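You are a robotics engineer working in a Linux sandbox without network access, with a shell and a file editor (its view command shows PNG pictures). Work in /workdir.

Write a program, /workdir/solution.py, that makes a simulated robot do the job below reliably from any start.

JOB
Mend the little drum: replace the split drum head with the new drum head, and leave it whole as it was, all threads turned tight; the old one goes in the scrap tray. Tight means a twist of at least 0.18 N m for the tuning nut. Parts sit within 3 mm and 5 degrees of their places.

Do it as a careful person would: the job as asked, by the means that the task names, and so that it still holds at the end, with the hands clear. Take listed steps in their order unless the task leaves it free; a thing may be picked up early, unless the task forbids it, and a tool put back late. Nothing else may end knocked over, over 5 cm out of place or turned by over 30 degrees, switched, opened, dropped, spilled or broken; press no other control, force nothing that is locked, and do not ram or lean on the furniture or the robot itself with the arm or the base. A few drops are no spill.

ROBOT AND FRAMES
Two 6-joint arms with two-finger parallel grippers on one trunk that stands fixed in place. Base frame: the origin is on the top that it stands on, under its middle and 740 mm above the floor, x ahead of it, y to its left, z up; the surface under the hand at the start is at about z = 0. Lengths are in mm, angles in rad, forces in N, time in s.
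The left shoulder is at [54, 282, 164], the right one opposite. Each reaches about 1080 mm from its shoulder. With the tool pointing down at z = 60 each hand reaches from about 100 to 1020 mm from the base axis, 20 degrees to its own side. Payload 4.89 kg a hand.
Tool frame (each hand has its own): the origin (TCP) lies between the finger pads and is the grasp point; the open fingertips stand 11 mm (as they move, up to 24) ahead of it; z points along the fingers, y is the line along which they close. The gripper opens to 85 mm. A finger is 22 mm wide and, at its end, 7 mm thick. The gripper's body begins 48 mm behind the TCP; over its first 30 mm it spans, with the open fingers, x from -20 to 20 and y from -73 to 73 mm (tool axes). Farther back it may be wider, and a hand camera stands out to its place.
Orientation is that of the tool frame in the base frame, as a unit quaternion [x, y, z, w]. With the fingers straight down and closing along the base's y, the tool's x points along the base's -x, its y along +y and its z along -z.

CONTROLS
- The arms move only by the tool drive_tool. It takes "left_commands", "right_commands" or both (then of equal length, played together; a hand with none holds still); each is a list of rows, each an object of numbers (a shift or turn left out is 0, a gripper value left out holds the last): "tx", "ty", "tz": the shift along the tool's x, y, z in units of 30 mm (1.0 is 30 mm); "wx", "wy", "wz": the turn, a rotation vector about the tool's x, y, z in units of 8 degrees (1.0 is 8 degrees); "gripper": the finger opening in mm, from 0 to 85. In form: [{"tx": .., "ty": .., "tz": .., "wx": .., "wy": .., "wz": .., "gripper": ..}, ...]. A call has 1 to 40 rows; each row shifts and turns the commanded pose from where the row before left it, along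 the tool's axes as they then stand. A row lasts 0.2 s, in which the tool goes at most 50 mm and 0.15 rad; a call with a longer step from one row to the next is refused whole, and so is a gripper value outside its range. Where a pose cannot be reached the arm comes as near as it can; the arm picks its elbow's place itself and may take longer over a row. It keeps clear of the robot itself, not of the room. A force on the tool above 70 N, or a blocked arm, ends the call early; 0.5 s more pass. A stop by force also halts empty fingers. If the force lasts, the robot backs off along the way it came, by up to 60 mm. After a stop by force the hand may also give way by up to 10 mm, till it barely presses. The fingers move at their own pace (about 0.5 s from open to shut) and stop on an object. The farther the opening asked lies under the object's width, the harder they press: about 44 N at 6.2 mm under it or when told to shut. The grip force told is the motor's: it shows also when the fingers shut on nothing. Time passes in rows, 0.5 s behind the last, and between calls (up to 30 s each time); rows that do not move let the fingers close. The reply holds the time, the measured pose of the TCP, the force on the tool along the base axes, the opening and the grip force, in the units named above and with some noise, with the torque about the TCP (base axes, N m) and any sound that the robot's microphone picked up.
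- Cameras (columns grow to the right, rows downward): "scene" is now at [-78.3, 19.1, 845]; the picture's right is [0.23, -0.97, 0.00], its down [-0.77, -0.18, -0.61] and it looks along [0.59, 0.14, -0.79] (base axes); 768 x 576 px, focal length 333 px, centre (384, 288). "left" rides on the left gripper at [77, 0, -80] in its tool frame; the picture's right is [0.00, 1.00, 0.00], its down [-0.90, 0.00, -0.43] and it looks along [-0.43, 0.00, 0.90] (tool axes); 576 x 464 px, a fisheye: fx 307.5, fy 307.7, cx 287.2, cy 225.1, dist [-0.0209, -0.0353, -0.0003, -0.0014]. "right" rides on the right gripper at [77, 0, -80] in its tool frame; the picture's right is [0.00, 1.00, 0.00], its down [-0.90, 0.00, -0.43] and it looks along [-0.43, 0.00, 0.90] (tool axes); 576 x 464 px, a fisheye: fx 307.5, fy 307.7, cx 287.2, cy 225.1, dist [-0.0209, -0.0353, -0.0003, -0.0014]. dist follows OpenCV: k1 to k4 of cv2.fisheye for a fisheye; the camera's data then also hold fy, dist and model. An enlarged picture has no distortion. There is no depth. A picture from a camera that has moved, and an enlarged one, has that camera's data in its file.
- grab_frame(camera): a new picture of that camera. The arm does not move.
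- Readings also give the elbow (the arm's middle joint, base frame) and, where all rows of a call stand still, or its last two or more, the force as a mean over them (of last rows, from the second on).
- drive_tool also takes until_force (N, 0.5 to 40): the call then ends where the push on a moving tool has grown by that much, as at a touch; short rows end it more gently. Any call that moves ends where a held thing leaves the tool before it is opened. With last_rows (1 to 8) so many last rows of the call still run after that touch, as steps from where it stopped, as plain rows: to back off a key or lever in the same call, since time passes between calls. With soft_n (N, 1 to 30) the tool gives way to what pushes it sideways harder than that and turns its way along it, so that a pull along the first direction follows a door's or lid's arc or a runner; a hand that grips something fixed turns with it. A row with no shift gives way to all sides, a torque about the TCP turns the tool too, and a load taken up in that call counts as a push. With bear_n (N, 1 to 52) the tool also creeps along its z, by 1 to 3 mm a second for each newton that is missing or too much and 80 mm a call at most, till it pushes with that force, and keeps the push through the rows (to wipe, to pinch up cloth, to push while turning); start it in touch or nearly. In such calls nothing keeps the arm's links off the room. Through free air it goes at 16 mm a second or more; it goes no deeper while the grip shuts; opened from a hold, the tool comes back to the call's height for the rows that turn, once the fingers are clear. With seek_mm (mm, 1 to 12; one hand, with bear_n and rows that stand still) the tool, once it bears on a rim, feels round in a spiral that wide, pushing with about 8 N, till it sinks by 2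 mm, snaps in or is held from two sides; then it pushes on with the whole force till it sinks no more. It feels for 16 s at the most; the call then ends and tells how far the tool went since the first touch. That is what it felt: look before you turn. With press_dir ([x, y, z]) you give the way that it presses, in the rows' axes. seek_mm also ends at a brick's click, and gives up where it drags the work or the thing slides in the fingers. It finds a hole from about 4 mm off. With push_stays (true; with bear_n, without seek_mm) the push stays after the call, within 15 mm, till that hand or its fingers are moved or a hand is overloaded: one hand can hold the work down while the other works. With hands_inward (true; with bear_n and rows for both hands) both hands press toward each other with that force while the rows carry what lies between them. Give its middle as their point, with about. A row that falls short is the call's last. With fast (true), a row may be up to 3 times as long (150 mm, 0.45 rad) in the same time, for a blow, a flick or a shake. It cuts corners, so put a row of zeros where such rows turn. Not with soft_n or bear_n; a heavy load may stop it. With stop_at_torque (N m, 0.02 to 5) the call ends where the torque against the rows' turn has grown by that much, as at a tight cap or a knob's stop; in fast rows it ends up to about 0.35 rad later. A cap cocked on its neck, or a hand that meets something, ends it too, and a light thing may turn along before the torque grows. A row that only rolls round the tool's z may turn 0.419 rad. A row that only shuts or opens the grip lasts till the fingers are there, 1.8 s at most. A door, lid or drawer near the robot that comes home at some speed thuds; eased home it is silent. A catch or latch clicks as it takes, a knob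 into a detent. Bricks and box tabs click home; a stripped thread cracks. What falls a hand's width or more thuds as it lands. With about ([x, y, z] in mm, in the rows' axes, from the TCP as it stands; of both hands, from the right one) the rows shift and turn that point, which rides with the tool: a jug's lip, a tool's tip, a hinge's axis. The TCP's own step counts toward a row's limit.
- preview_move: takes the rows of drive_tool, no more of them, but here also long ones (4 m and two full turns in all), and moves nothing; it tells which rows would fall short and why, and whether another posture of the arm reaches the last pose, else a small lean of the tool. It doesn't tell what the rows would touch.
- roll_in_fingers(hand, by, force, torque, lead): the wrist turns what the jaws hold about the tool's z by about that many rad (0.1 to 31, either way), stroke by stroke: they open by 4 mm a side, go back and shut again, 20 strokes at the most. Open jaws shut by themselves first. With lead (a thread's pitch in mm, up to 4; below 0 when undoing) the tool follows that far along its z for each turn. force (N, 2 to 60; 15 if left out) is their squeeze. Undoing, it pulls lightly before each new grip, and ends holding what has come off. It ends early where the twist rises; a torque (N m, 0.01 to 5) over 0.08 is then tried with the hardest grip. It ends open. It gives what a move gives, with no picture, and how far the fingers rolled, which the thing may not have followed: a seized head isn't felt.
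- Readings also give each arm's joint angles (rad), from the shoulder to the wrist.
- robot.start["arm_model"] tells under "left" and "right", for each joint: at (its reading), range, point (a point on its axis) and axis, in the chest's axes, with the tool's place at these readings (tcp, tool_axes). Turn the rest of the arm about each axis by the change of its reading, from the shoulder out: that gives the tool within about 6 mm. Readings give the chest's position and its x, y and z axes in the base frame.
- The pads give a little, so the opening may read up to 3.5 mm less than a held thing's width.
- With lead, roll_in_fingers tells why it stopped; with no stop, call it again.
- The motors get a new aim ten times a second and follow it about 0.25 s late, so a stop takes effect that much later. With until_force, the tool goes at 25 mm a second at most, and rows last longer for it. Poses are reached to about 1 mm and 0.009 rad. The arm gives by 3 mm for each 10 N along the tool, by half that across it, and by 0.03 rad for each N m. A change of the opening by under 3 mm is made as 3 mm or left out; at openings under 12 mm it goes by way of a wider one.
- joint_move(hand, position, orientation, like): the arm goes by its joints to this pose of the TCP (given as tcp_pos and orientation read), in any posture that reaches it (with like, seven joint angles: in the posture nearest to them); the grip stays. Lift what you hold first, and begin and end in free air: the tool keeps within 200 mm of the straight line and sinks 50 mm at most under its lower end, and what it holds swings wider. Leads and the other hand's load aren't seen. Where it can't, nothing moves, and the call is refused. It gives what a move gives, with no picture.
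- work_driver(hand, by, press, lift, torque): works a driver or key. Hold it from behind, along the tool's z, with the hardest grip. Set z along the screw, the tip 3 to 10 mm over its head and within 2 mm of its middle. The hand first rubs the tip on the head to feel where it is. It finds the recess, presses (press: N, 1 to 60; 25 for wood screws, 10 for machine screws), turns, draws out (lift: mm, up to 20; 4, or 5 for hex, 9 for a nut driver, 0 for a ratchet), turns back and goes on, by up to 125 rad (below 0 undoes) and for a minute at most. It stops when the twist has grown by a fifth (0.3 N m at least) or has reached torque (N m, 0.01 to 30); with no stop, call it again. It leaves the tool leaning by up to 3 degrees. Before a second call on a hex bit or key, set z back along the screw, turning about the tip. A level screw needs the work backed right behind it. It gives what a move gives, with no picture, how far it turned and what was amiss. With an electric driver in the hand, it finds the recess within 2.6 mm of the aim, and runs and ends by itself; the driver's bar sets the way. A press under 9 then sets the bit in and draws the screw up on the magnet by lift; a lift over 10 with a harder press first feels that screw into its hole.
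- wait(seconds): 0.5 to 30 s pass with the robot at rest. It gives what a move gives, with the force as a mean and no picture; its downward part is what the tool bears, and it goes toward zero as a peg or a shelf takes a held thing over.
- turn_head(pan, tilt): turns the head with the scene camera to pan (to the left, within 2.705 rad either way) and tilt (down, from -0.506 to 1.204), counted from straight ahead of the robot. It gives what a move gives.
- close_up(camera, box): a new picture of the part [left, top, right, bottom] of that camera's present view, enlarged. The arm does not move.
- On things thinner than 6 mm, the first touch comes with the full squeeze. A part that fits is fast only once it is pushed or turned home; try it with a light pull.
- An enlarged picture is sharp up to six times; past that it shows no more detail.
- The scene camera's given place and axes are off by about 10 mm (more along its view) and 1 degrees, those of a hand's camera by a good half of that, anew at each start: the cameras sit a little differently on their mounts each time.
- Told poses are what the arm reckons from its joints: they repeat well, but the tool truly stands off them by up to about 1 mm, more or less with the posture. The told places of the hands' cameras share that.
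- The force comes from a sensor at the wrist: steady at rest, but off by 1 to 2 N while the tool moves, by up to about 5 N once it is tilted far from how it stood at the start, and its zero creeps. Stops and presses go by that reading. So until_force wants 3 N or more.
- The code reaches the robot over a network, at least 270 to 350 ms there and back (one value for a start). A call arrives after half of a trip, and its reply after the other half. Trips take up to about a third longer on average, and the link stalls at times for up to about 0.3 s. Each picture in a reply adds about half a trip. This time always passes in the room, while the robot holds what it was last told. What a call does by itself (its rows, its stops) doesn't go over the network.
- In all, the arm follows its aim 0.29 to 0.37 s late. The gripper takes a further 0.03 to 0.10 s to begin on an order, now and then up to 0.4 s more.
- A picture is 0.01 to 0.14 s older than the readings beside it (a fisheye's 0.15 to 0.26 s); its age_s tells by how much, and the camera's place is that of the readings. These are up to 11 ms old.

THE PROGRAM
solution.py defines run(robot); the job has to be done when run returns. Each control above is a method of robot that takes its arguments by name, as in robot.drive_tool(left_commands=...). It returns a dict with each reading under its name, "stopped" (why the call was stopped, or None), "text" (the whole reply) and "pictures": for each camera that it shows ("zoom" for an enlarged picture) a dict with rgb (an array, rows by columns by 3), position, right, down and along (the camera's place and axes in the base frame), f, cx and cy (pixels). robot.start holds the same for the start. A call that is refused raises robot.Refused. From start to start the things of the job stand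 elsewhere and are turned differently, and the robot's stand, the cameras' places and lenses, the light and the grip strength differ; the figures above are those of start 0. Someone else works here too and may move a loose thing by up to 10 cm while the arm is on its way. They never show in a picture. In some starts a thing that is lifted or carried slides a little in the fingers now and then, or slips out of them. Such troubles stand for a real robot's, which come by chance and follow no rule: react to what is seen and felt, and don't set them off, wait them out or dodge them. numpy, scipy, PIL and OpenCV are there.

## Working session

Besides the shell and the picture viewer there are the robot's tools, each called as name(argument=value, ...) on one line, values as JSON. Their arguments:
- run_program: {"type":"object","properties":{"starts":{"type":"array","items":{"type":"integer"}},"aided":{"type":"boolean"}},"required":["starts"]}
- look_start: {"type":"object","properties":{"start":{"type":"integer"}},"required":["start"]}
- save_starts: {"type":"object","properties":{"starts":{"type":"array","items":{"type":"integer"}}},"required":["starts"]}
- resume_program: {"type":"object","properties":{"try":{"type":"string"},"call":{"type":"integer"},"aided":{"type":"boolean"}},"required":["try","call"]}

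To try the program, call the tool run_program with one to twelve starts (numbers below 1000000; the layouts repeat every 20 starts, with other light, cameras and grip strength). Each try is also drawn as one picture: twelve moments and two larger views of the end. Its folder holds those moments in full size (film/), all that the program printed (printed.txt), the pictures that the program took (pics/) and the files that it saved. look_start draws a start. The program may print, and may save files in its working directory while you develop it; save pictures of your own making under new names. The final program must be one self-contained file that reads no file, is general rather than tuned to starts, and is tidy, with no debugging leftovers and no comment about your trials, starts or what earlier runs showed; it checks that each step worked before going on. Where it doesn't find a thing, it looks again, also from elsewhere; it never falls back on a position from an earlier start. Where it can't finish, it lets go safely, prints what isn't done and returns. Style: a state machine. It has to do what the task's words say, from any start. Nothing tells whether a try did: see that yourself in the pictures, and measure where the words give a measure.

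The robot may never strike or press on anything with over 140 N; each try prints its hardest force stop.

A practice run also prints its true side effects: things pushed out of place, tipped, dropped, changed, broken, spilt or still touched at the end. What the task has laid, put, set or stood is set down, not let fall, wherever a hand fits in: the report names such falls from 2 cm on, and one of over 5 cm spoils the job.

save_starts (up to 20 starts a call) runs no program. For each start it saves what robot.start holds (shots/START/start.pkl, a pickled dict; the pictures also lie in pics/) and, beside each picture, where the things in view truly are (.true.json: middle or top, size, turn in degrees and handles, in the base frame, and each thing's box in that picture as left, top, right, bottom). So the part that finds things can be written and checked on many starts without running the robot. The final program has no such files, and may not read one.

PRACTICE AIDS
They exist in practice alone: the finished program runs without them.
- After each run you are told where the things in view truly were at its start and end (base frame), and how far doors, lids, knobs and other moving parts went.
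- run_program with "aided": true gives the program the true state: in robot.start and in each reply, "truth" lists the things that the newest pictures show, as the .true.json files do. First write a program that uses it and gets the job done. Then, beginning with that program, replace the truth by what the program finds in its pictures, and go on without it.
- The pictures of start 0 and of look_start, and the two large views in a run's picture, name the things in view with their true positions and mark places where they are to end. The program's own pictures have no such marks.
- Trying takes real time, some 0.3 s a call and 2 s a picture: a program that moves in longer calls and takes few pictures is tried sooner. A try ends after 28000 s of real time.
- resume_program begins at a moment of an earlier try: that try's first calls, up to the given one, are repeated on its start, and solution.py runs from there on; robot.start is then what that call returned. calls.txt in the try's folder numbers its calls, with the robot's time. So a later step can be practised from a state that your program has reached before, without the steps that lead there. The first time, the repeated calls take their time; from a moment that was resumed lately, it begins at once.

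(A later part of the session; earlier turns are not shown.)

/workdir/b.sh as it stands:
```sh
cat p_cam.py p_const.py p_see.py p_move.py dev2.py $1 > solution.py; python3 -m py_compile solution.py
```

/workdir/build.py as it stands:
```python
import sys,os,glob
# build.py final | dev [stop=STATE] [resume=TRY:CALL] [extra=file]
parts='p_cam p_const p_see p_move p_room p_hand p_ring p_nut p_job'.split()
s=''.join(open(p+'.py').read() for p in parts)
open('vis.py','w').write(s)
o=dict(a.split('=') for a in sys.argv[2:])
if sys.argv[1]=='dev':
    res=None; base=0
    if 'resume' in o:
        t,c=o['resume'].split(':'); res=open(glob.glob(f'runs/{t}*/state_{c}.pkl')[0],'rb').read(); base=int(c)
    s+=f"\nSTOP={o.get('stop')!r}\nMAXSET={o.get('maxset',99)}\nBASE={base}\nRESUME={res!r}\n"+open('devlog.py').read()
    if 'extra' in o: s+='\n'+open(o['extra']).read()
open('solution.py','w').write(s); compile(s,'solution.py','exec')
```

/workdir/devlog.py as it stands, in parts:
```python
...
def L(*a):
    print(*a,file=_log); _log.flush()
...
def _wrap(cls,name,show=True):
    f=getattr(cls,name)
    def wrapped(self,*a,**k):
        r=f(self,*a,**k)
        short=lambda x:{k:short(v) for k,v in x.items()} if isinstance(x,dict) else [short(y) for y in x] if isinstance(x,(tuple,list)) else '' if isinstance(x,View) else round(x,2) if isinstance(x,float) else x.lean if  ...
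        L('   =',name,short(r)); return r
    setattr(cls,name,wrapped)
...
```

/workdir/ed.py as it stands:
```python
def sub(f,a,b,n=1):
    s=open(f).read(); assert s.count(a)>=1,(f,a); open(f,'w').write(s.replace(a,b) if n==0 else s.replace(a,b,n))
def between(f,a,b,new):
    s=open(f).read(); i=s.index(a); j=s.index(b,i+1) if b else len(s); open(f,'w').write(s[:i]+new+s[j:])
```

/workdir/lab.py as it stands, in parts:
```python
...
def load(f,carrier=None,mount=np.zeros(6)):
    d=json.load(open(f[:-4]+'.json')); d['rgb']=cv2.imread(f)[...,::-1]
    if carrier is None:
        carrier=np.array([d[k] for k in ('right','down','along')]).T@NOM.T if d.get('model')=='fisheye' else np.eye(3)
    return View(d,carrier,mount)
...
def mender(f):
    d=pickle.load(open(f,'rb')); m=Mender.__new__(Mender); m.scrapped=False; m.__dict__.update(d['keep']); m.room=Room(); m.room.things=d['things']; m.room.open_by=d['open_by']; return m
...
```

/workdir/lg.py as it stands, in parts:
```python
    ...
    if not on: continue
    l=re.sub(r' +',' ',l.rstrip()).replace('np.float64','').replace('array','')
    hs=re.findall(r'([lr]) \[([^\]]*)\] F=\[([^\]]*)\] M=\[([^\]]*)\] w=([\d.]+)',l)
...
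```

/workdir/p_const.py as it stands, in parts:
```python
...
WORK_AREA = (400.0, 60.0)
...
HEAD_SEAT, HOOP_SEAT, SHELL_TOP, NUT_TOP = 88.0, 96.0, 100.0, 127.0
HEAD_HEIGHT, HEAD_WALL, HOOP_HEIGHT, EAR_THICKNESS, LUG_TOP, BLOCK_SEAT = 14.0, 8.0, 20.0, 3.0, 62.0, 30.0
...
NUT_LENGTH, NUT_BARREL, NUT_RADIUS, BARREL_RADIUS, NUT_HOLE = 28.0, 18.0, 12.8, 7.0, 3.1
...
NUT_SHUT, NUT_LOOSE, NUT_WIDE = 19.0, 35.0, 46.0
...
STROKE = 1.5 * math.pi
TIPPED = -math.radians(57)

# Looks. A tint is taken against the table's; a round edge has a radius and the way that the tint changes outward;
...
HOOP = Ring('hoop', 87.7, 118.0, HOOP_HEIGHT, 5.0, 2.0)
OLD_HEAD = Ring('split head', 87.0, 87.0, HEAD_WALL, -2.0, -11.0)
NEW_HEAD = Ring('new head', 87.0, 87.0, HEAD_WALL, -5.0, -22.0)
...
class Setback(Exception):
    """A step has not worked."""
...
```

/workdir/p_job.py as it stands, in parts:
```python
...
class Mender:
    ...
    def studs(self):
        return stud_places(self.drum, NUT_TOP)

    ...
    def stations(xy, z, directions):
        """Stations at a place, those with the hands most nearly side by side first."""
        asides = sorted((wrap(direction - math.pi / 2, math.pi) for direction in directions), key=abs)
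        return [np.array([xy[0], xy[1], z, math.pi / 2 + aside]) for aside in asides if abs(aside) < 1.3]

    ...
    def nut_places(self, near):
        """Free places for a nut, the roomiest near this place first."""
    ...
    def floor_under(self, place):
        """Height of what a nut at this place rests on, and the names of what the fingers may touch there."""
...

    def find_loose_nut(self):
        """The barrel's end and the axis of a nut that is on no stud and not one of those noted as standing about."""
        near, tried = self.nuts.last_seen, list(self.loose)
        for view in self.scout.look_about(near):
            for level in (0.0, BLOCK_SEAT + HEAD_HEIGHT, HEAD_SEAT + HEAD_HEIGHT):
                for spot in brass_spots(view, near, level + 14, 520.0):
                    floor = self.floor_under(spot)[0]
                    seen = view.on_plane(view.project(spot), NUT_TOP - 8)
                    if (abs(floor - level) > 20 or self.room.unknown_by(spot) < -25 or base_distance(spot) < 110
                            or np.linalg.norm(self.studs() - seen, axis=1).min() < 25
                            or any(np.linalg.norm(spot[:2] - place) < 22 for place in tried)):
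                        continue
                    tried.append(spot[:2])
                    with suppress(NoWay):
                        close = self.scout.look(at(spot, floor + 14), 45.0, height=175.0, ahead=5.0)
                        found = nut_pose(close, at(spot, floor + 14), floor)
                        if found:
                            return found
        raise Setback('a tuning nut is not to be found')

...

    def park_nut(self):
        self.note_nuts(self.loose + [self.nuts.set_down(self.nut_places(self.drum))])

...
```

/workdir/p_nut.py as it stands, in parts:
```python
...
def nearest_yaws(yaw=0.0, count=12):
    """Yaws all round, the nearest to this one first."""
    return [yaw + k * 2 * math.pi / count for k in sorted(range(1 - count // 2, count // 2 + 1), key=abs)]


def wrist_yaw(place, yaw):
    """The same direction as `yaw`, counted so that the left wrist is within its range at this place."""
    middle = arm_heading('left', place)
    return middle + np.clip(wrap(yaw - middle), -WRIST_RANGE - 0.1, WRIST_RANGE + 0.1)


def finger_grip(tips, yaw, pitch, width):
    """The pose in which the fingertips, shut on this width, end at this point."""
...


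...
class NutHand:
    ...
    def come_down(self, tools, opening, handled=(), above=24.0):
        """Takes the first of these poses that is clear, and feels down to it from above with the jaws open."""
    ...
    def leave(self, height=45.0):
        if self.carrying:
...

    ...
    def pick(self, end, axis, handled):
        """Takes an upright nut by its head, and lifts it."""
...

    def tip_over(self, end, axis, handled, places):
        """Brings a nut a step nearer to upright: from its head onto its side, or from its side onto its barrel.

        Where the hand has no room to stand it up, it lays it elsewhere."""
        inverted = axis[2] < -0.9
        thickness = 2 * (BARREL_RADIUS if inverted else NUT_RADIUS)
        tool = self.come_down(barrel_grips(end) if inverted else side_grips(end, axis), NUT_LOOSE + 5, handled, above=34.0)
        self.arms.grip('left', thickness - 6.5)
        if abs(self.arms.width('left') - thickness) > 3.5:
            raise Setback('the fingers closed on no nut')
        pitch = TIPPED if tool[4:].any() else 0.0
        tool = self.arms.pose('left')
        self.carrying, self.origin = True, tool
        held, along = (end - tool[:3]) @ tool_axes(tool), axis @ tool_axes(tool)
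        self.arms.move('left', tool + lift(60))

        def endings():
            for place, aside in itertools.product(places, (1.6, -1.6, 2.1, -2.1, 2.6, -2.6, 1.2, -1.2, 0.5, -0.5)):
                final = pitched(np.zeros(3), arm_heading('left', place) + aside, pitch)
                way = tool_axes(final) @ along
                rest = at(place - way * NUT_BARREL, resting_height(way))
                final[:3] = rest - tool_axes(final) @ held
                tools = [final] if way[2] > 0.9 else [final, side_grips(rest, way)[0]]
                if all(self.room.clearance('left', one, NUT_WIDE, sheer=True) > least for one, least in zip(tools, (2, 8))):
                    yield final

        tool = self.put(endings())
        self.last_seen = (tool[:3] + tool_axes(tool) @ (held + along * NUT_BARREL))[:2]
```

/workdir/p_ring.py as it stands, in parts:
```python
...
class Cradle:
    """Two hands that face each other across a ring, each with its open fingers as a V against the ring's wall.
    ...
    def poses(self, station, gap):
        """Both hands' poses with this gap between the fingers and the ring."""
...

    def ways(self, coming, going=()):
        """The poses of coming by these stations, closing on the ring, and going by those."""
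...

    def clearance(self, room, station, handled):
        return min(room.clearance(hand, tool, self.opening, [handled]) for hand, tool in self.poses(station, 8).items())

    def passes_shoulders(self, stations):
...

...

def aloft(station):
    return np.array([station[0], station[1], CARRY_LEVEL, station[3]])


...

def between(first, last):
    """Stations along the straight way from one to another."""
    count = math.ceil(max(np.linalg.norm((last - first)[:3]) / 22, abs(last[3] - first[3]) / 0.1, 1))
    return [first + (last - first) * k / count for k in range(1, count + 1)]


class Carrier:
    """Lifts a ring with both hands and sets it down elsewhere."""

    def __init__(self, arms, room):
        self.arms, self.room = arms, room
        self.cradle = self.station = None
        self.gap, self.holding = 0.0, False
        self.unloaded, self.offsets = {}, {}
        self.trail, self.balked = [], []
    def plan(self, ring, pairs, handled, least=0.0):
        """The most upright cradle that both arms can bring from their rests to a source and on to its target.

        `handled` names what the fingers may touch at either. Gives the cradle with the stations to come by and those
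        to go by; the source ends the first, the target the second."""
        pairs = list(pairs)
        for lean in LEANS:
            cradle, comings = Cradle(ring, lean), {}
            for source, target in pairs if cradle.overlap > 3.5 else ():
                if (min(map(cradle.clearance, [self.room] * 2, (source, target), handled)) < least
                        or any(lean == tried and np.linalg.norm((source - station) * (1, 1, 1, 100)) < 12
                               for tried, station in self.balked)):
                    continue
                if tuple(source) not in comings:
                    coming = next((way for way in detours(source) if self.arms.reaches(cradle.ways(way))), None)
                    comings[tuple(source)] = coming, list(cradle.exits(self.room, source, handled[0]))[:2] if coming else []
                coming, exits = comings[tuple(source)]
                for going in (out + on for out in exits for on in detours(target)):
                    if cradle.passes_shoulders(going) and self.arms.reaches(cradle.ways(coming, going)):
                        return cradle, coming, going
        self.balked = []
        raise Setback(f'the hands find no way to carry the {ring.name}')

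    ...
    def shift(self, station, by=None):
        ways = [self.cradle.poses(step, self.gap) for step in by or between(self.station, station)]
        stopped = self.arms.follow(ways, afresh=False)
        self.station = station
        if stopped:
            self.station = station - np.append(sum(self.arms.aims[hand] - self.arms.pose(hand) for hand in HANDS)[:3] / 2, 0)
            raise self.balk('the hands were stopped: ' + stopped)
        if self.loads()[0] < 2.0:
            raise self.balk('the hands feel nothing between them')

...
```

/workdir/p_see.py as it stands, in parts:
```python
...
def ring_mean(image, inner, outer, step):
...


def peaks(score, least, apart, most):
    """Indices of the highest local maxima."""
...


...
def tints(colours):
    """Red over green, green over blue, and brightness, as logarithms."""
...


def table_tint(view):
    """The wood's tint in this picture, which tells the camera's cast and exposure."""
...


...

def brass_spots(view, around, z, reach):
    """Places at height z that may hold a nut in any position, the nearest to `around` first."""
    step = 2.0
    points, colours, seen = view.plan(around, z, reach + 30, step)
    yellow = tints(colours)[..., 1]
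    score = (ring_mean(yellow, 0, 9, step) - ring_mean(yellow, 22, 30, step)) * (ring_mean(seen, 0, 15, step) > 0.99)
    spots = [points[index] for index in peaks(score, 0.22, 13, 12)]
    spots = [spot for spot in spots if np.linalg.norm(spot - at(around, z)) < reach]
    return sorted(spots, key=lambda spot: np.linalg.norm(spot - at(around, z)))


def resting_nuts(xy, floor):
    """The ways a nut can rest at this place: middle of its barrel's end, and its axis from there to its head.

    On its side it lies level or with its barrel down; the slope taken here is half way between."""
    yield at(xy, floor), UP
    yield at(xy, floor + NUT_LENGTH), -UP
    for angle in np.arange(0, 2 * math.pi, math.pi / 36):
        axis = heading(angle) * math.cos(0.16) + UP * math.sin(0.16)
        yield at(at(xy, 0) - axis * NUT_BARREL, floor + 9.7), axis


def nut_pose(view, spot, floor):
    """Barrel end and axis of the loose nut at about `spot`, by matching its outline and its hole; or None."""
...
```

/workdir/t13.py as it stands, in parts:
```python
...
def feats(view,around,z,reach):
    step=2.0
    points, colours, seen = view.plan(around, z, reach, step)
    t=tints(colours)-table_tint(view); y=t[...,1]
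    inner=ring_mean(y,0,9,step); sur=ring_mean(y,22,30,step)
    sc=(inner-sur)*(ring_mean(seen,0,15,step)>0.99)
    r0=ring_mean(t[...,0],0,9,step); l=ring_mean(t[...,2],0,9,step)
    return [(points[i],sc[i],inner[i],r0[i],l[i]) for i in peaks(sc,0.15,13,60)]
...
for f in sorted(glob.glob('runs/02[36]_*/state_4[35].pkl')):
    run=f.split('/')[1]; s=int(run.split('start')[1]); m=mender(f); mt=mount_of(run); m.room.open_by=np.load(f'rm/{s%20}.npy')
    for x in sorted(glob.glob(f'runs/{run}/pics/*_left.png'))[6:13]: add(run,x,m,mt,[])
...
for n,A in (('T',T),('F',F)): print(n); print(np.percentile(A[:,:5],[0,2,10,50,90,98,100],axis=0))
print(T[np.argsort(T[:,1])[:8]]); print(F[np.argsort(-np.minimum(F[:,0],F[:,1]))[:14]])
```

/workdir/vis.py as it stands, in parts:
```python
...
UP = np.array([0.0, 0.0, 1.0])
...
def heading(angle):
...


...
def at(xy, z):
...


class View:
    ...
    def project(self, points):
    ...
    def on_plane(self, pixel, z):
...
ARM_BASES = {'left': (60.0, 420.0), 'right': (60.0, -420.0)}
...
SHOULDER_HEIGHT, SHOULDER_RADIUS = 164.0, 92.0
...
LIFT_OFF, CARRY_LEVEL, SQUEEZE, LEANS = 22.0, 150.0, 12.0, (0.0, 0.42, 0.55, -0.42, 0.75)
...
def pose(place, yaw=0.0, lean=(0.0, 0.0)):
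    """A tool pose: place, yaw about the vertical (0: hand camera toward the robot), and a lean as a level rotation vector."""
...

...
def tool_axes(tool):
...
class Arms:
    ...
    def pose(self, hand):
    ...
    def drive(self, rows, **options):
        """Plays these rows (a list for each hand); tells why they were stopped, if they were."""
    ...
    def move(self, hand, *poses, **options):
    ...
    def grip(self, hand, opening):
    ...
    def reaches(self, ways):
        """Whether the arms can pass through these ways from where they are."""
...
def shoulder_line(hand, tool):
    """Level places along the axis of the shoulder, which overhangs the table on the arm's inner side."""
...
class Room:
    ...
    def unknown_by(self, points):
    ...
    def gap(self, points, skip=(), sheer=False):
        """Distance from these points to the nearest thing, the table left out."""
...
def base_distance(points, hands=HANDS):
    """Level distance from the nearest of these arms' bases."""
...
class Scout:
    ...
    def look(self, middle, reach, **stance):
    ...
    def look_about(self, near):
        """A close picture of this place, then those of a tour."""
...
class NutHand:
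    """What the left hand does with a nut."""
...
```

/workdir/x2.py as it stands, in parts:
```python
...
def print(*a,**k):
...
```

```bash
cd /workdir && sed -i 's/y=t\[...,1\]$/y=t[...,1]-t[...,0]/' t13.py && sed -i 's/print(T\[np.argsort(T\[:,1\])\[:8\]\])/print(T[np.argsort(np.minimum(T[:,0],T[:,1]))[:8]])/' t13.py && python3 t13.py | tail -23
```

```text
 [   0.68    0.75    0.26    1.04 1158.42]]
[[  0.25   0.41   0.2   -0.72 358.42  33.   552.   560.  ]
 [  0.3    0.34   0.12  -0.44 312.44  36.   388.   600.  ]
 [  0.46   0.57   0.15  -0.4  321.05   3.   404.   656.  ]
 [  0.5    0.62   0.18  -0.53 350.84  21.   556.   620.  ]
 [  0.51   0.61   0.1   -0.35 731.39  32.   536.   634.  ]
 [  0.53   0.67   0.15  -0.46 339.01  38.   556.   600.  ]
 [  0.54   0.64  -0.03  -0.11 757.64  32.   364.   660.  ]
 [  0.54   0.66   0.12  -0.4  745.79  32.   360.   646.  ]]
[[  0.68   0.75   0.07  -0.27 337.13   0.   458.   660.  ]
 [  0.68   0.65  -0.     0.02 307.64   0.   462.   660.  ]
 [  0.65   0.64  -0.56  -0.05 773.81  26.   780.   628.  ]
 [  0.63   0.61  -0.51  -0.2  737.14  28.   730.   630.  ]
 [  0.59   0.59  -0.53   0.05 750.98  30.   726.   634.  ]
 [  0.58   0.6   -0.49  -0.12 392.28  30.   692.   728.  ]
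 [  0.59   0.57  -0.49  -0.04 730.76   5.   730.   634.  ]
 [  0.59   0.57  -0.52  -0.11 773.48  32.   780.   580.  ]
 [  0.57   0.57  -0.49  -0.08 711.26  29.   774.   582.  ]
 [  0.56   0.65  -0.53   0.04 593.83  36.   748.   678.  ]
 [  0.59   0.56  -0.49  -0.09 783.21  19.   716.   688.  ]
 [  0.58   0.56  -0.49  -0.11 759.57  26.   780.   630.  ]
 [  0.58   0.55  -0.48  -0.13 728.86   8.   724.   628.  ]
 [  0.55   0.72  -0.56  -0.15 392.98  26.   758.   696.  ]]
```

```bash
cd /workdir && sed -i 's/y=t\[...,1\]-t\[...,0\]$/y=t[...,1]-np.maximum(t[...,0],0)/' t13.py && python3 t13.py | tail -22
```

```text
[[  0.27   0.41   0.2   -0.72 358.42  33.   552.   560.  ]
 [  0.31   0.32   0.12  -0.44 312.44  36.   388.   600.  ]
 [  0.46   0.55   0.15  -0.4  321.05   3.   404.   656.  ]
 [  0.5    0.61   0.18  -0.53 350.84  21.   556.   620.  ]
 [  0.5    0.6    0.14  -0.44 729.82  32.   536.   632.  ]
 [  0.51   0.66  -0.02  -0.18 810.14  32.   546.   650.  ]
 [  0.53   0.65   0.16  -0.51 743.79  32.   358.   644.  ]
 [  0.54   0.65   0.15  -0.46 339.01  38.   556.   600.  ]]
[[   0.66    0.72    0.07   -0.27  337.13    0.    458.    660.  ]
 [   0.64    0.59   -0.      0.02  307.64    0.    462.    660.  ]
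 [   0.35    0.34    0.17   -0.67  442.17   33.    532.    408.  ]
 [   0.34    0.37    0.17   -0.7   442.32   24.    510.    416.  ]
 [   0.39    0.32    0.17   -1.03  434.07   29.    526.   -176.  ]
 [   0.36    0.32    0.15   -0.74  440.88   24.    508.    382.  ]
 [   0.34    0.31    0.14   -0.56  448.4    25.    532.    148.  ]
 [   0.34    0.31    0.15   -0.9   458.2    26.    526.    -90.  ]
 [   0.35    0.31    0.13   -0.68  463.12   39.    360.    412.  ]
 [   0.39    0.31    0.17   -0.88  448.43   33.    528.   -136.  ]
 [   0.35    0.3     0.17   -0.79  457.79   33.    528.    -88.  ]
 [   0.29    0.35    0.16   -0.66  467.12   24.    338.    114.  ]
 [   0.32    0.29    0.15   -0.65  430.86   36.    478.    376.  ]
 [   0.29    0.29    0.12   -0.61  452.81    2.    558.     52.  ]]
```

```bash
cd /workdir && cat > e13.py <<'E'
from ed import *
between('p_see.py','def brass_spots','def resting_nuts','''def brass_spots(view, around, z):
    """Places at height z that may hold a nut in any position, the nearest to `around` first; far ones must be clearer."""
    step = 2.0
    points, colours, seen = view.plan(WORK_AREA, z, 720, step)
    off = tints(colours) - table_tint(view)
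    brass = off[..., 1] - np.maximum(off[..., 0], 0)
    score = ring_mean(brass, 0, 9, step) - np.maximum(ring_mean(brass, 22, 30, step), 0)
    away = np.linalg.norm(points - at(around, z), axis=-1)
    clear = [index for index in peaks(score * (ring_mean(seen, 0, 15, step) > 0.99), 0.27, 13, 60)
             if score[index] > 0.27 + min(away[index], 120) / 1000]
    return [points[index] for index in sorted(clear, key=lambda index: away[index])]


''')
between('p_job.py','    def find_loose_nut','    def park_nut','''    def nut_spots(self):
        """Places that seem to hold a nut that is on no stud, each at the height of what it rests on."""
        near = self.nuts.last_seen
        for view in self.scout.look_about(near):
            for level in (0.0, BLOCK_SEAT + HEAD_HEIGHT, HEAD_SEAT + HEAD_HEIGHT):
                for spot in brass_spots(view, near, level + NUT_LENGTH / 2):
                    floor, if_on_stud = self.floor_under(spot)[0], view.on_plane(view.project(spot), NUT_TOP - 8)
                    if (abs(floor - level) < 20 and self.room.unknown_by(spot) > -10 and base_distance(spot) > 110
                            and np.linalg.norm(self.studs() - if_on_stud, axis=1).min() > 25):
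                        yield at(spot, floor)

    def find_loose_nut(self):
        """The barrel's end and the axis of a loose nut that is not one of those noted as standing about."""
        tried = []
        for spot in self.nut_spots():
            if any(np.linalg.norm(spot[:2] - place) < 22 for place in self.loose + tried):
                continue
            tried.append(spot[:2])
            to_drum = self.drum[:2] - spot[:2]
            yaw = wrist_yaw(spot, math.atan2(to_drum[1], to_drum[0])) if 85 < np.linalg.norm(to_drum) < 170 else 0.0
            middle = spot + UP * NUT_LENGTH / 2
            with suppress(NoWay):
                found = nut_pose(self.scout.look(middle, 45.0, height=175.0, ahead=5.0, yaw=yaw), middle, spot[2])
                if found:
                    return found
        raise Setback('a tuning nut is not to be found')

    def fetch_nut(self):
        """Finds a loose nut, frees and rights it if need be, and takes it."""
        for _ in range(6):
            end, axis = self.find_loose_nut()
            middle = end + axis * NUT_BARREL
            self.nuts.last_seen = middle[:2]
            floor, handled = self.floor_under(middle)
            try:
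                if axis[2] > 0.9:
                    self.nuts.pick(end, axis, handled)
                    return
                self.nuts.tip_over(end, axis, handled, self.nut_places(middle))
            except NoWay:
                if self.nuts.carrying:
                    raise
                self.nuts.drag_out(at(middle, floor))
        raise Setback('a tuning nut does not stay upright')

''')
sub('p_nut.py','''    def tip_over(self''','''    def drag_out(self, place):
        """Pulls a nut out from beside something, with the hand leaning away from that."""
        grips = []
        for pitch, yaw in itertools.product((0.6, -0.9), nearest_yaws(count=24)):
            level = heading(yaw) * math.copysign(1, pitch)
            tool = finger_grip(place + level * 6 + UP * 12, yaw, pitch, 2 * NUT_RADIUS)
            if self.room.gap(place - level * DRAG) > self.room.gap(place) + DRAG / 2:
                grips.append(tool)
        tool = self.come_down(grips, NUT_WIDE, ['nuts'], above=34.0)
        self.arms.grip('left', 12.0)
        back = -tool_axes(tool)[:, 2] * (1, 1, 0)
        back *= DRAG / np.linalg.norm(back)
        self.arms.move('left', tool + pose(back + UP * 2), step=8, until_force=12)
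        self.last_seen = (place + self.arms.pose('left')[:3] - tool[:3])[:2]
        self.leave()

    def tip_over(self''')
sub('p_const.py','TIPPED = -math.radians(57)\n','TIPPED, DRAG = -math.radians(57), 80.0\n')

sub('p_ring.py','''    def clearance(self, room, station, handled):
        return min(room.clearance(hand, tool, self.opening, [handled]) for hand, tool in self.poses(station, 8).items())
''','''    def clearance(self, room, station, handled, sheer=False):
        return min(room.clearance(hand, tool, self.opening, [handled], sheer)
                   for hand, tool in self.poses(station, 8).items())

    def crosses_clear(self, room, stations):
        """Whether the hands and the ring keep off things along these stations, or no nearer than they are at the ends."""
        steps = stations[:1] + [step for pair in zip(stations, stations[1:]) for step in between(*pair)]
        gaps = [min(self.clearance(room, step, None, True), room.unknown_by(step[:3]) - self.ring.span) for step in steps]
        return min(gaps) >= min(gaps[0], gaps[-1], 10) - 5
''')
sub('p_ring.py','''                    if cradle.passes_shoulders(going) and self.arms.reaches(cradle.ways(coming, going)):
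''','''                    if (cradle.passes_shoulders(going) and cradle.crosses_clear(self.room, going[:-1])
                            and self.arms.reaches(cradle.ways(coming, going))):
''')
E
python3 e13.py && python3 build.py final && cat > t14.py <<'E'
from lab import *
import time
np.set_printoptions(precision=0,suppress=True,linewidth=200)
for f in sorted(glob.glob('runs/026_*/log.txt'))+['runs/023_start0/log.txt','runs/023_start2/log.txt']:
    run=f.split('/')[1]; s=int(run.split('start')[1]); out=[]; pk=None
    for l in open(f):
        if l.startswith('#####'): st=l.split()[1]; pk=f'runs/{run}/state_{l.split()[2]}.pkl'
        if '= plan' in l and st!='survey':
            l=l.replace('np.float64','').replace('array','')
            lean,coming,going=eval(re.sub(r'(\d\.?)\s+(?=[-\d])',r'\1,',l.split('plan',1)[1].strip()))
            going=[np.array(g) for g in going]
            m=mender(pk); m.room.open_by=np.load(f'rm/{s%20}.npy')
            c=Cradle(HOOP if 'hoop' in st else OLD_HEAD if 'old' in st else NEW_HEAD,lean)
            t=time.time(); ok=c.crosses_clear(m.room,going[:-1]); out.append(f'{st[:8]}:{len(going)}:{ok}')
            if not ok: out.append(str([np.round(g,2) for g in going]))
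    print(run,*out,f'{time.time()-t:.2f}')
E
python3 t14.py
```

```text
026_start21 hoop_off:3:True old_head:3:True new_head:3:True hoop_on:3:True 0.07
026_start24 hoop_off:4:True old_head:3:True new_head:3:True hoop_on:4:True 0.11
026_start25 hoop_off:3:True hoop_off:3:True old_head:3:True new_head:3:True hoop_on:4:True hoop_on:4:True 0.09
026_start26 hoop_off:3:True hoop_off:3:True old_head:3:True new_head:4:True hoop_on:3:True 0.04
026_start28 hoop_off:4:True old_head:3:True new_head:4:False [array([304., 392., 150.,   2.]), array([400.,  60., 150.,   2.]), array([198., 111., 150.,   2.]), array([198., 111.,  88.,   2.])] hoop_on:4:True 0.11
026_start29 hoop_off:3:True hoop_off:3:True hoop_off:3:True old_head:3:True new_head:3:True hoop_on:3:True 0.03
026_start30 hoop_off:3:True old_head:3:True new_head:3:True hoop_on:3:True 0.08
026_start32 0.08
026_start33 hoop_off:4:True old_head:3:True new_head:3:True hoop_on:4:True 0.08
026_start36 hoop_off:3:True old_head:3:True new_head:3:True hoop_on:3:True 0.03
026_start38 hoop_off:3:True old_head:3:True old_head:3:True new_head:3:True hoop_on:3:True 0.05
026_start39 hoop_off:3:True old_head:3:True new_head:5:False [array([309., 391.,  52.,   2.]), array([309., 391., 150.,   2.]), array([400.,  60., 150.,   2.]), array([230., 135., 150.,   2.]), array([230., 135.,  88.,   2.])] hoop_on:3:True 0.06
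023_start0 hoop_off:2:True old_head:2:True new_head:2:True hoop_on:2:True 0.00
023_start2 hoop_off:2:True old_head:2:True new_head:2:True hoop_on:2:True 0.00
```

```bash
cd /workdir && cat > e13.py <<'E'
from ed import *
between('p_ring.py','    def clearance(self, room, station, handled, sheer','def aloft(','''    def clearance(self, room, station, handled):
        return min(room.clearance(hand, tool, self.opening, [handled]) for hand, tool in self.poses(station, 8).items())

    def passes_things(self, room, stations, handled):
        circle = self.ring.span * np.array([heading(k * math.pi / 12) for k in range(24)])
        return all(self.clearance(room, step, handled) > 2 and room.gap(step[:3] + circle, [handled]).min() > 6
                   for step in steps_along(stations))

    def passes_shoulders(self, stations):
        for step in steps_along(stations):
            lines = np.vstack([shoulder_line(hand, tool) for hand, tool in self.poses(step, 0).items()])
            side = max(np.linalg.norm(lines - step[:2], axis=1).min() - self.ring.span, 0)
            if math.hypot(side, SHOULDER_HEIGHT - step[2] - HEAD_HEIGHT) < SHOULDER_RADIUS:
                return False
        return True

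    def exits(self, room, source, handled):
        """Clear ways up from a station: straight, or first sideways and low, out from under a shoulder."""
        if self.passes_shoulders([source, aloft(source)]):
            yield [aloft(source)]
            return
        away = source[:2] - min(ARM_BASES.values(), key=lambda base: np.linalg.norm(source[:2] - base))
        raised = source + (0, 0, LIFT_OFF, 0)
        for reach, aside in itertools.product((50, 80, 110), (0.0, 0.5, -0.5)):
            out = raised + np.append(reach * heading(math.atan2(away[1], away[0]) + aside), 0)
            if self.passes_shoulders([raised, out, aloft(out)]) and self.passes_things(room, [raised, out], handled):
                yield [out, aloft(out)]


''')
between('p_ring.py','def between(','class Carrier','''def steps_along(stations):
    """Short steps along the straight ways from each of these stations to the next."""
    steps = []
    for first, last in zip(stations, stations[1:]):
        count = math.ceil(max(np.linalg.norm((last - first)[:3]) / 22, abs(last[3] - first[3]) / 0.1, 1))
        steps += list(np.linspace(first, last, count + 1)[1:])
    return steps


''')
sub('p_ring.py','by or between(self.station, station)','by or steps_along([self.station, station])')
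sub('p_ring.py','cradle.crosses_clear(self.room, going[:-1])','cradle.passes_things(self.room, going[:-1], handled[0])')
sub('t14.py',"c.crosses_clear(m.room,going[:-1])","c.passes_things(m.room,going[:-1],'new head' if 'new' in st else 'hoop' if st=='hoop_on' else 'drum') and len(list(c.exits(m.room,np.array(coming[-1]),'new head' if 'new' in st else 'hoop' if st=='hoop_on' else 'drum')))")
E
python3 e13.py && python3 build.py final && python3 t14.py; grep -n "between(" p_*.py
```

```text
026_start21 hoop_off:3:1 old_head:3:1 new_head:3:1 hoop_on:3:1 0.07
026_start24 hoop_off:4:1 old_head:3:1 new_head:3:1 hoop_on:4:1 0.12
026_start25 hoop_off:3:1 hoop_off:3:1 old_head:3:1 new_head:3:1 hoop_on:4:1 hoop_on:4:1 0.09
026_start26 hoop_off:3:1 hoop_off:3:1 old_head:3:1 new_head:4:3 hoop_on:3:1 0.04
026_start28 hoop_off:4:1 old_head:3:1 new_head:4:1 hoop_on:4:1 0.12
026_start29 hoop_off:3:1 hoop_off:3:1 hoop_off:3:1 old_head:3:1 new_head:3:1 hoop_on:3:1 0.04
026_start30 hoop_off:3:1 old_head:3:1 new_head:3:1 hoop_on:3:1 0.10
026_start32 0.10
026_start33 hoop_off:4:1 old_head:3:1 new_head:3:1 hoop_on:4:1 0.10
026_start36 hoop_off:3:1 old_head:3:1 new_head:3:1 hoop_on:3:1 0.04
026_start38 hoop_off:3:1 old_head:3:1 old_head:3:1 new_head:3:1 hoop_on:3:1 0.06
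026_start39 hoop_off:3:1 old_head:3:1 new_head:5:8 hoop_on:3:1 0.07
023_start0 hoop_off:2:1 old_head:2:1 new_head:2:0 [array([397.,  69., 150.,   2.]), array([397.,  69.,  88.,   2.])] hoop_on:2:1 0.00
023_start2 hoop_off:2:1 old_head:2:1 new_head:2:1 hoop_on:2:1 0.00
p_move.py:24:def row_between(first, second):
p_move.py:45:            rows[hand] += [row_between(aims[hand] + gap * i / count, aims[hand] + gap * (i + 1) / count)
p_nut.py:81:        return [row_between(self.arms.pose('left'), pose(at(stud, height), yaw)), {}, {'gripper': NUT_SHUT}]
```

```bash
cd /workdir && cat > t15.py <<'E'
from lab import *
np.set_printoptions(precision=0,suppress=True,linewidth=200)
for f in sorted(glob.glob('runs/02[36]_*/state_4[35].pkl')):
    run=f.split('/')[1]; s=int(run.split('start')[1]); m=mender(f); m.room.open_by=np.load(f'rm/{s%20}.npy')
    out=[]
    for lean in LEANS:
        c=Cradle(NEW_HEAD,lean)
        if c.overlap<=3.5: continue
        row=''
        for src in sorted(m.stations(m.new_head, BLOCK_SEAT, math.pi / 2 + np.linspace(-0.8, 0.8, 9)),key=lambda q:q[3]):
            row+='x' if c.clearance(m.room,src,'new head')<0 else str(min(len(list(c.exits(m.room,src,'new head'))),9))
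        out.append(f'{lean}:{row}')
    print(s,m.new_head,*out)
E
python3 t15.py; grep "= plan" runs/023_start0/log.txt | sed 's/array//g' | cut -c1-220
```

```text
0 [249. 322.] 0.0:xxxxxxxxx 0.42:1420xxx3x 0.55:1300xxx2x -0.42:xxxxxxxxx 0.75:1x0xxx10x
19 [255. 395.] 0.0:xxxxxxxxx 0.42:xxxxx655x 0.55:xxxxx8432 -0.42:xxxxxxxxx 0.75:xxxxx3001
2 [383. 275.] 0.0:1xxxxxxxx 0.42:xxxxxx111 0.55:xxxxxx111 -0.42:11xxxxxxx 0.75:xxxxxxxx1
3 [306. 446.] 0.0:1119xxxxx 0.42:11xxx1777 0.55:11xxx1157 -0.42:xxxxxxxxx 0.75:1xxxx1125
5 [373. 396.] 0.0:1111111xx 0.42:11xx11111 0.55:11xx11111 -0.42:11xxxxxxx 0.75:1xxxxx111
8 [298. 389.] 0.0:19xxxxxxx 0.42:xxxx14310 0.55:xxx1120xx -0.42:xxxxxxxxx 0.75:xxx11xxxx
21 [316. 352.] 0.0:11xxxxxxx 0.42:1xx111999 0.55:xxx111899 -0.42:xxxxxxxxx 0.75:xxx111566
24 [408. 390.] 0.0:111111111 0.42:111111111 0.55:111111xxx -0.42:111xxxxxx 0.75:111xxxxx1
25 [376. 397.] 0.0:1111111xx 0.42:11xx11111 0.55:11xx11111 -0.42:11xxxxxxx 0.75:1xxxxx111
26 [276. 390.] 0.0:98xxxxxxx 0.42:11153xxx4 0.55:1112xxxx4 -0.42:xxxxxxxxx 0.75:1111xxx44
28 [302. 389.] 0.0:1999xxxxx 0.42:xxx114310 0.55:xxx1100xx -0.42:xxxxxxxxx 0.75:xxx11xxxx
29 [403. 329.] 0.0:1111xxxx1 0.42:11xxxxx11 0.55:1xxxxxx11 -0.42:111xxxxxx 0.75:xxxxxxxx1
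30 [352. 390.] 0.0:111xxxxxx 0.42:1xxxxx111 0.55:1xxxxx111 -0.42:x8xxxxxxx 0.75:xxxxxxxxx
32 [288. 326.] 0.0:53xxxxxxx 0.42:11xxxxx64 0.55:1xxxxxx42 -0.42:xxxxxxxxx 0.75:xxxxxx210
33 [451. 345.] 0.0:xxxx11111 0.42:xxx1111xx 0.55:xxx11xxx1 -0.42:1xxxxxxxx 0.75:xxxxxxx11
36 [376. 359.] 0.0:1111111xx 0.42:111111111 0.55:111111111 -0.42:11xxxxxxx 0.75:11xx1x111
38 [284. 342.] 0.0:33xxxxxxx 0.42:1xxxxxx64 0.55:xxxxxxx64 -0.42:xxxxxxxxx 0.75:xxxxxxx44
39 [255. 393.] 0.0:xxxxxxxxx 0.42:xxxxx655x 0.55:xxxxx8432 -0.42:xxxxxxxxx 0.75:xxxxx3001
   = plan [0.0, [([385.3 ,  51.81, 150.  ,   1.85]), ([385.3 ,  51.81,  96.  ,   1.85])], [([455.  , 425.  , 150.  ,   1.57]), ([455.  , 425.  ,   0.  ,   1.57])]]
   = plan [0.0, [([397.48,  67.73, 150.  ,   2.04]), ([397.48,  67.73,  96.  ,   2.04])], [([455.  , 425.  , 150.  ,   1.57]), ([455.  , 425.  ,   0.  ,   1.57])]]
   = plan [0.0, [([397.7 ,  67.85, 150.  ,   2.04]), ([397.7 ,  67.85,  88.  ,   2.04])], [([ 401.5 , -229.5 ,  150.  ,    0.79]), ([ 401.5 , -229.5 ,    4.  ,    0.79])]]
   = plan [0.42, [([251.57, 324.48, 150.  ,   1.37]), ([251.57, 324.48,  30.  ,   1.37])], [([396.76,  68.54, 150.  ,   2.04]), ([396.76,  68.54,  88.  ,   2.04])]]
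   = plan [0.0, [([454.65, 425.39, 150.  ,   1.57]), ([454.65, 425.39,   0.  ,   1.57])], [([397.57,  68.63, 150.  ,   2.03]), ([397.57,  68.63,  96.  ,   2.03])]]
```

```bash
cd /workdir && cat > x4.py <<'E'
_un=NutHand.unscrew; _dropped=[]
def _un2(self,stud):
    _un(self,stud)
    if any(np.linalg.norm(stud[:2]-d)<30 for d in _dropped): return
    _dropped.append(stud[:2].copy())
    rng=np.random.default_rng(int(abs(stud[0]*1000+stud[1]*37)))
    c=self.room.things['drum'][0][:2]; out=np.append((stud[:2]-c)/105,0); side=np.cross(UP,out)
    r=rng.choice([-70,-35,-10,4,12,22,40]); t=rng.uniform(-1,1)*rng.choice([3,40])
    p=self.arms.pose('left')+pose(out*r+side*t+UP*rng.choice([0,30]))
    self.arms.move('left',p); self.arms.drive({'left':[{'gripper':40.},{},{},{},{},{},{'gripper':19.},{}]})
    L('DROP',r,round(t),p[:3]); _sb[0]-=1; SB.clear()
    raise Setback('injected drop')
NutHand.unscrew=_un2
SB=Counter()
def Counter(): return SB
_wrap(NutHand,'drag_out')
E
python3 build.py dev stop=hoop_off maxset=4 extra=x4.py
```

```text
(no output)
```

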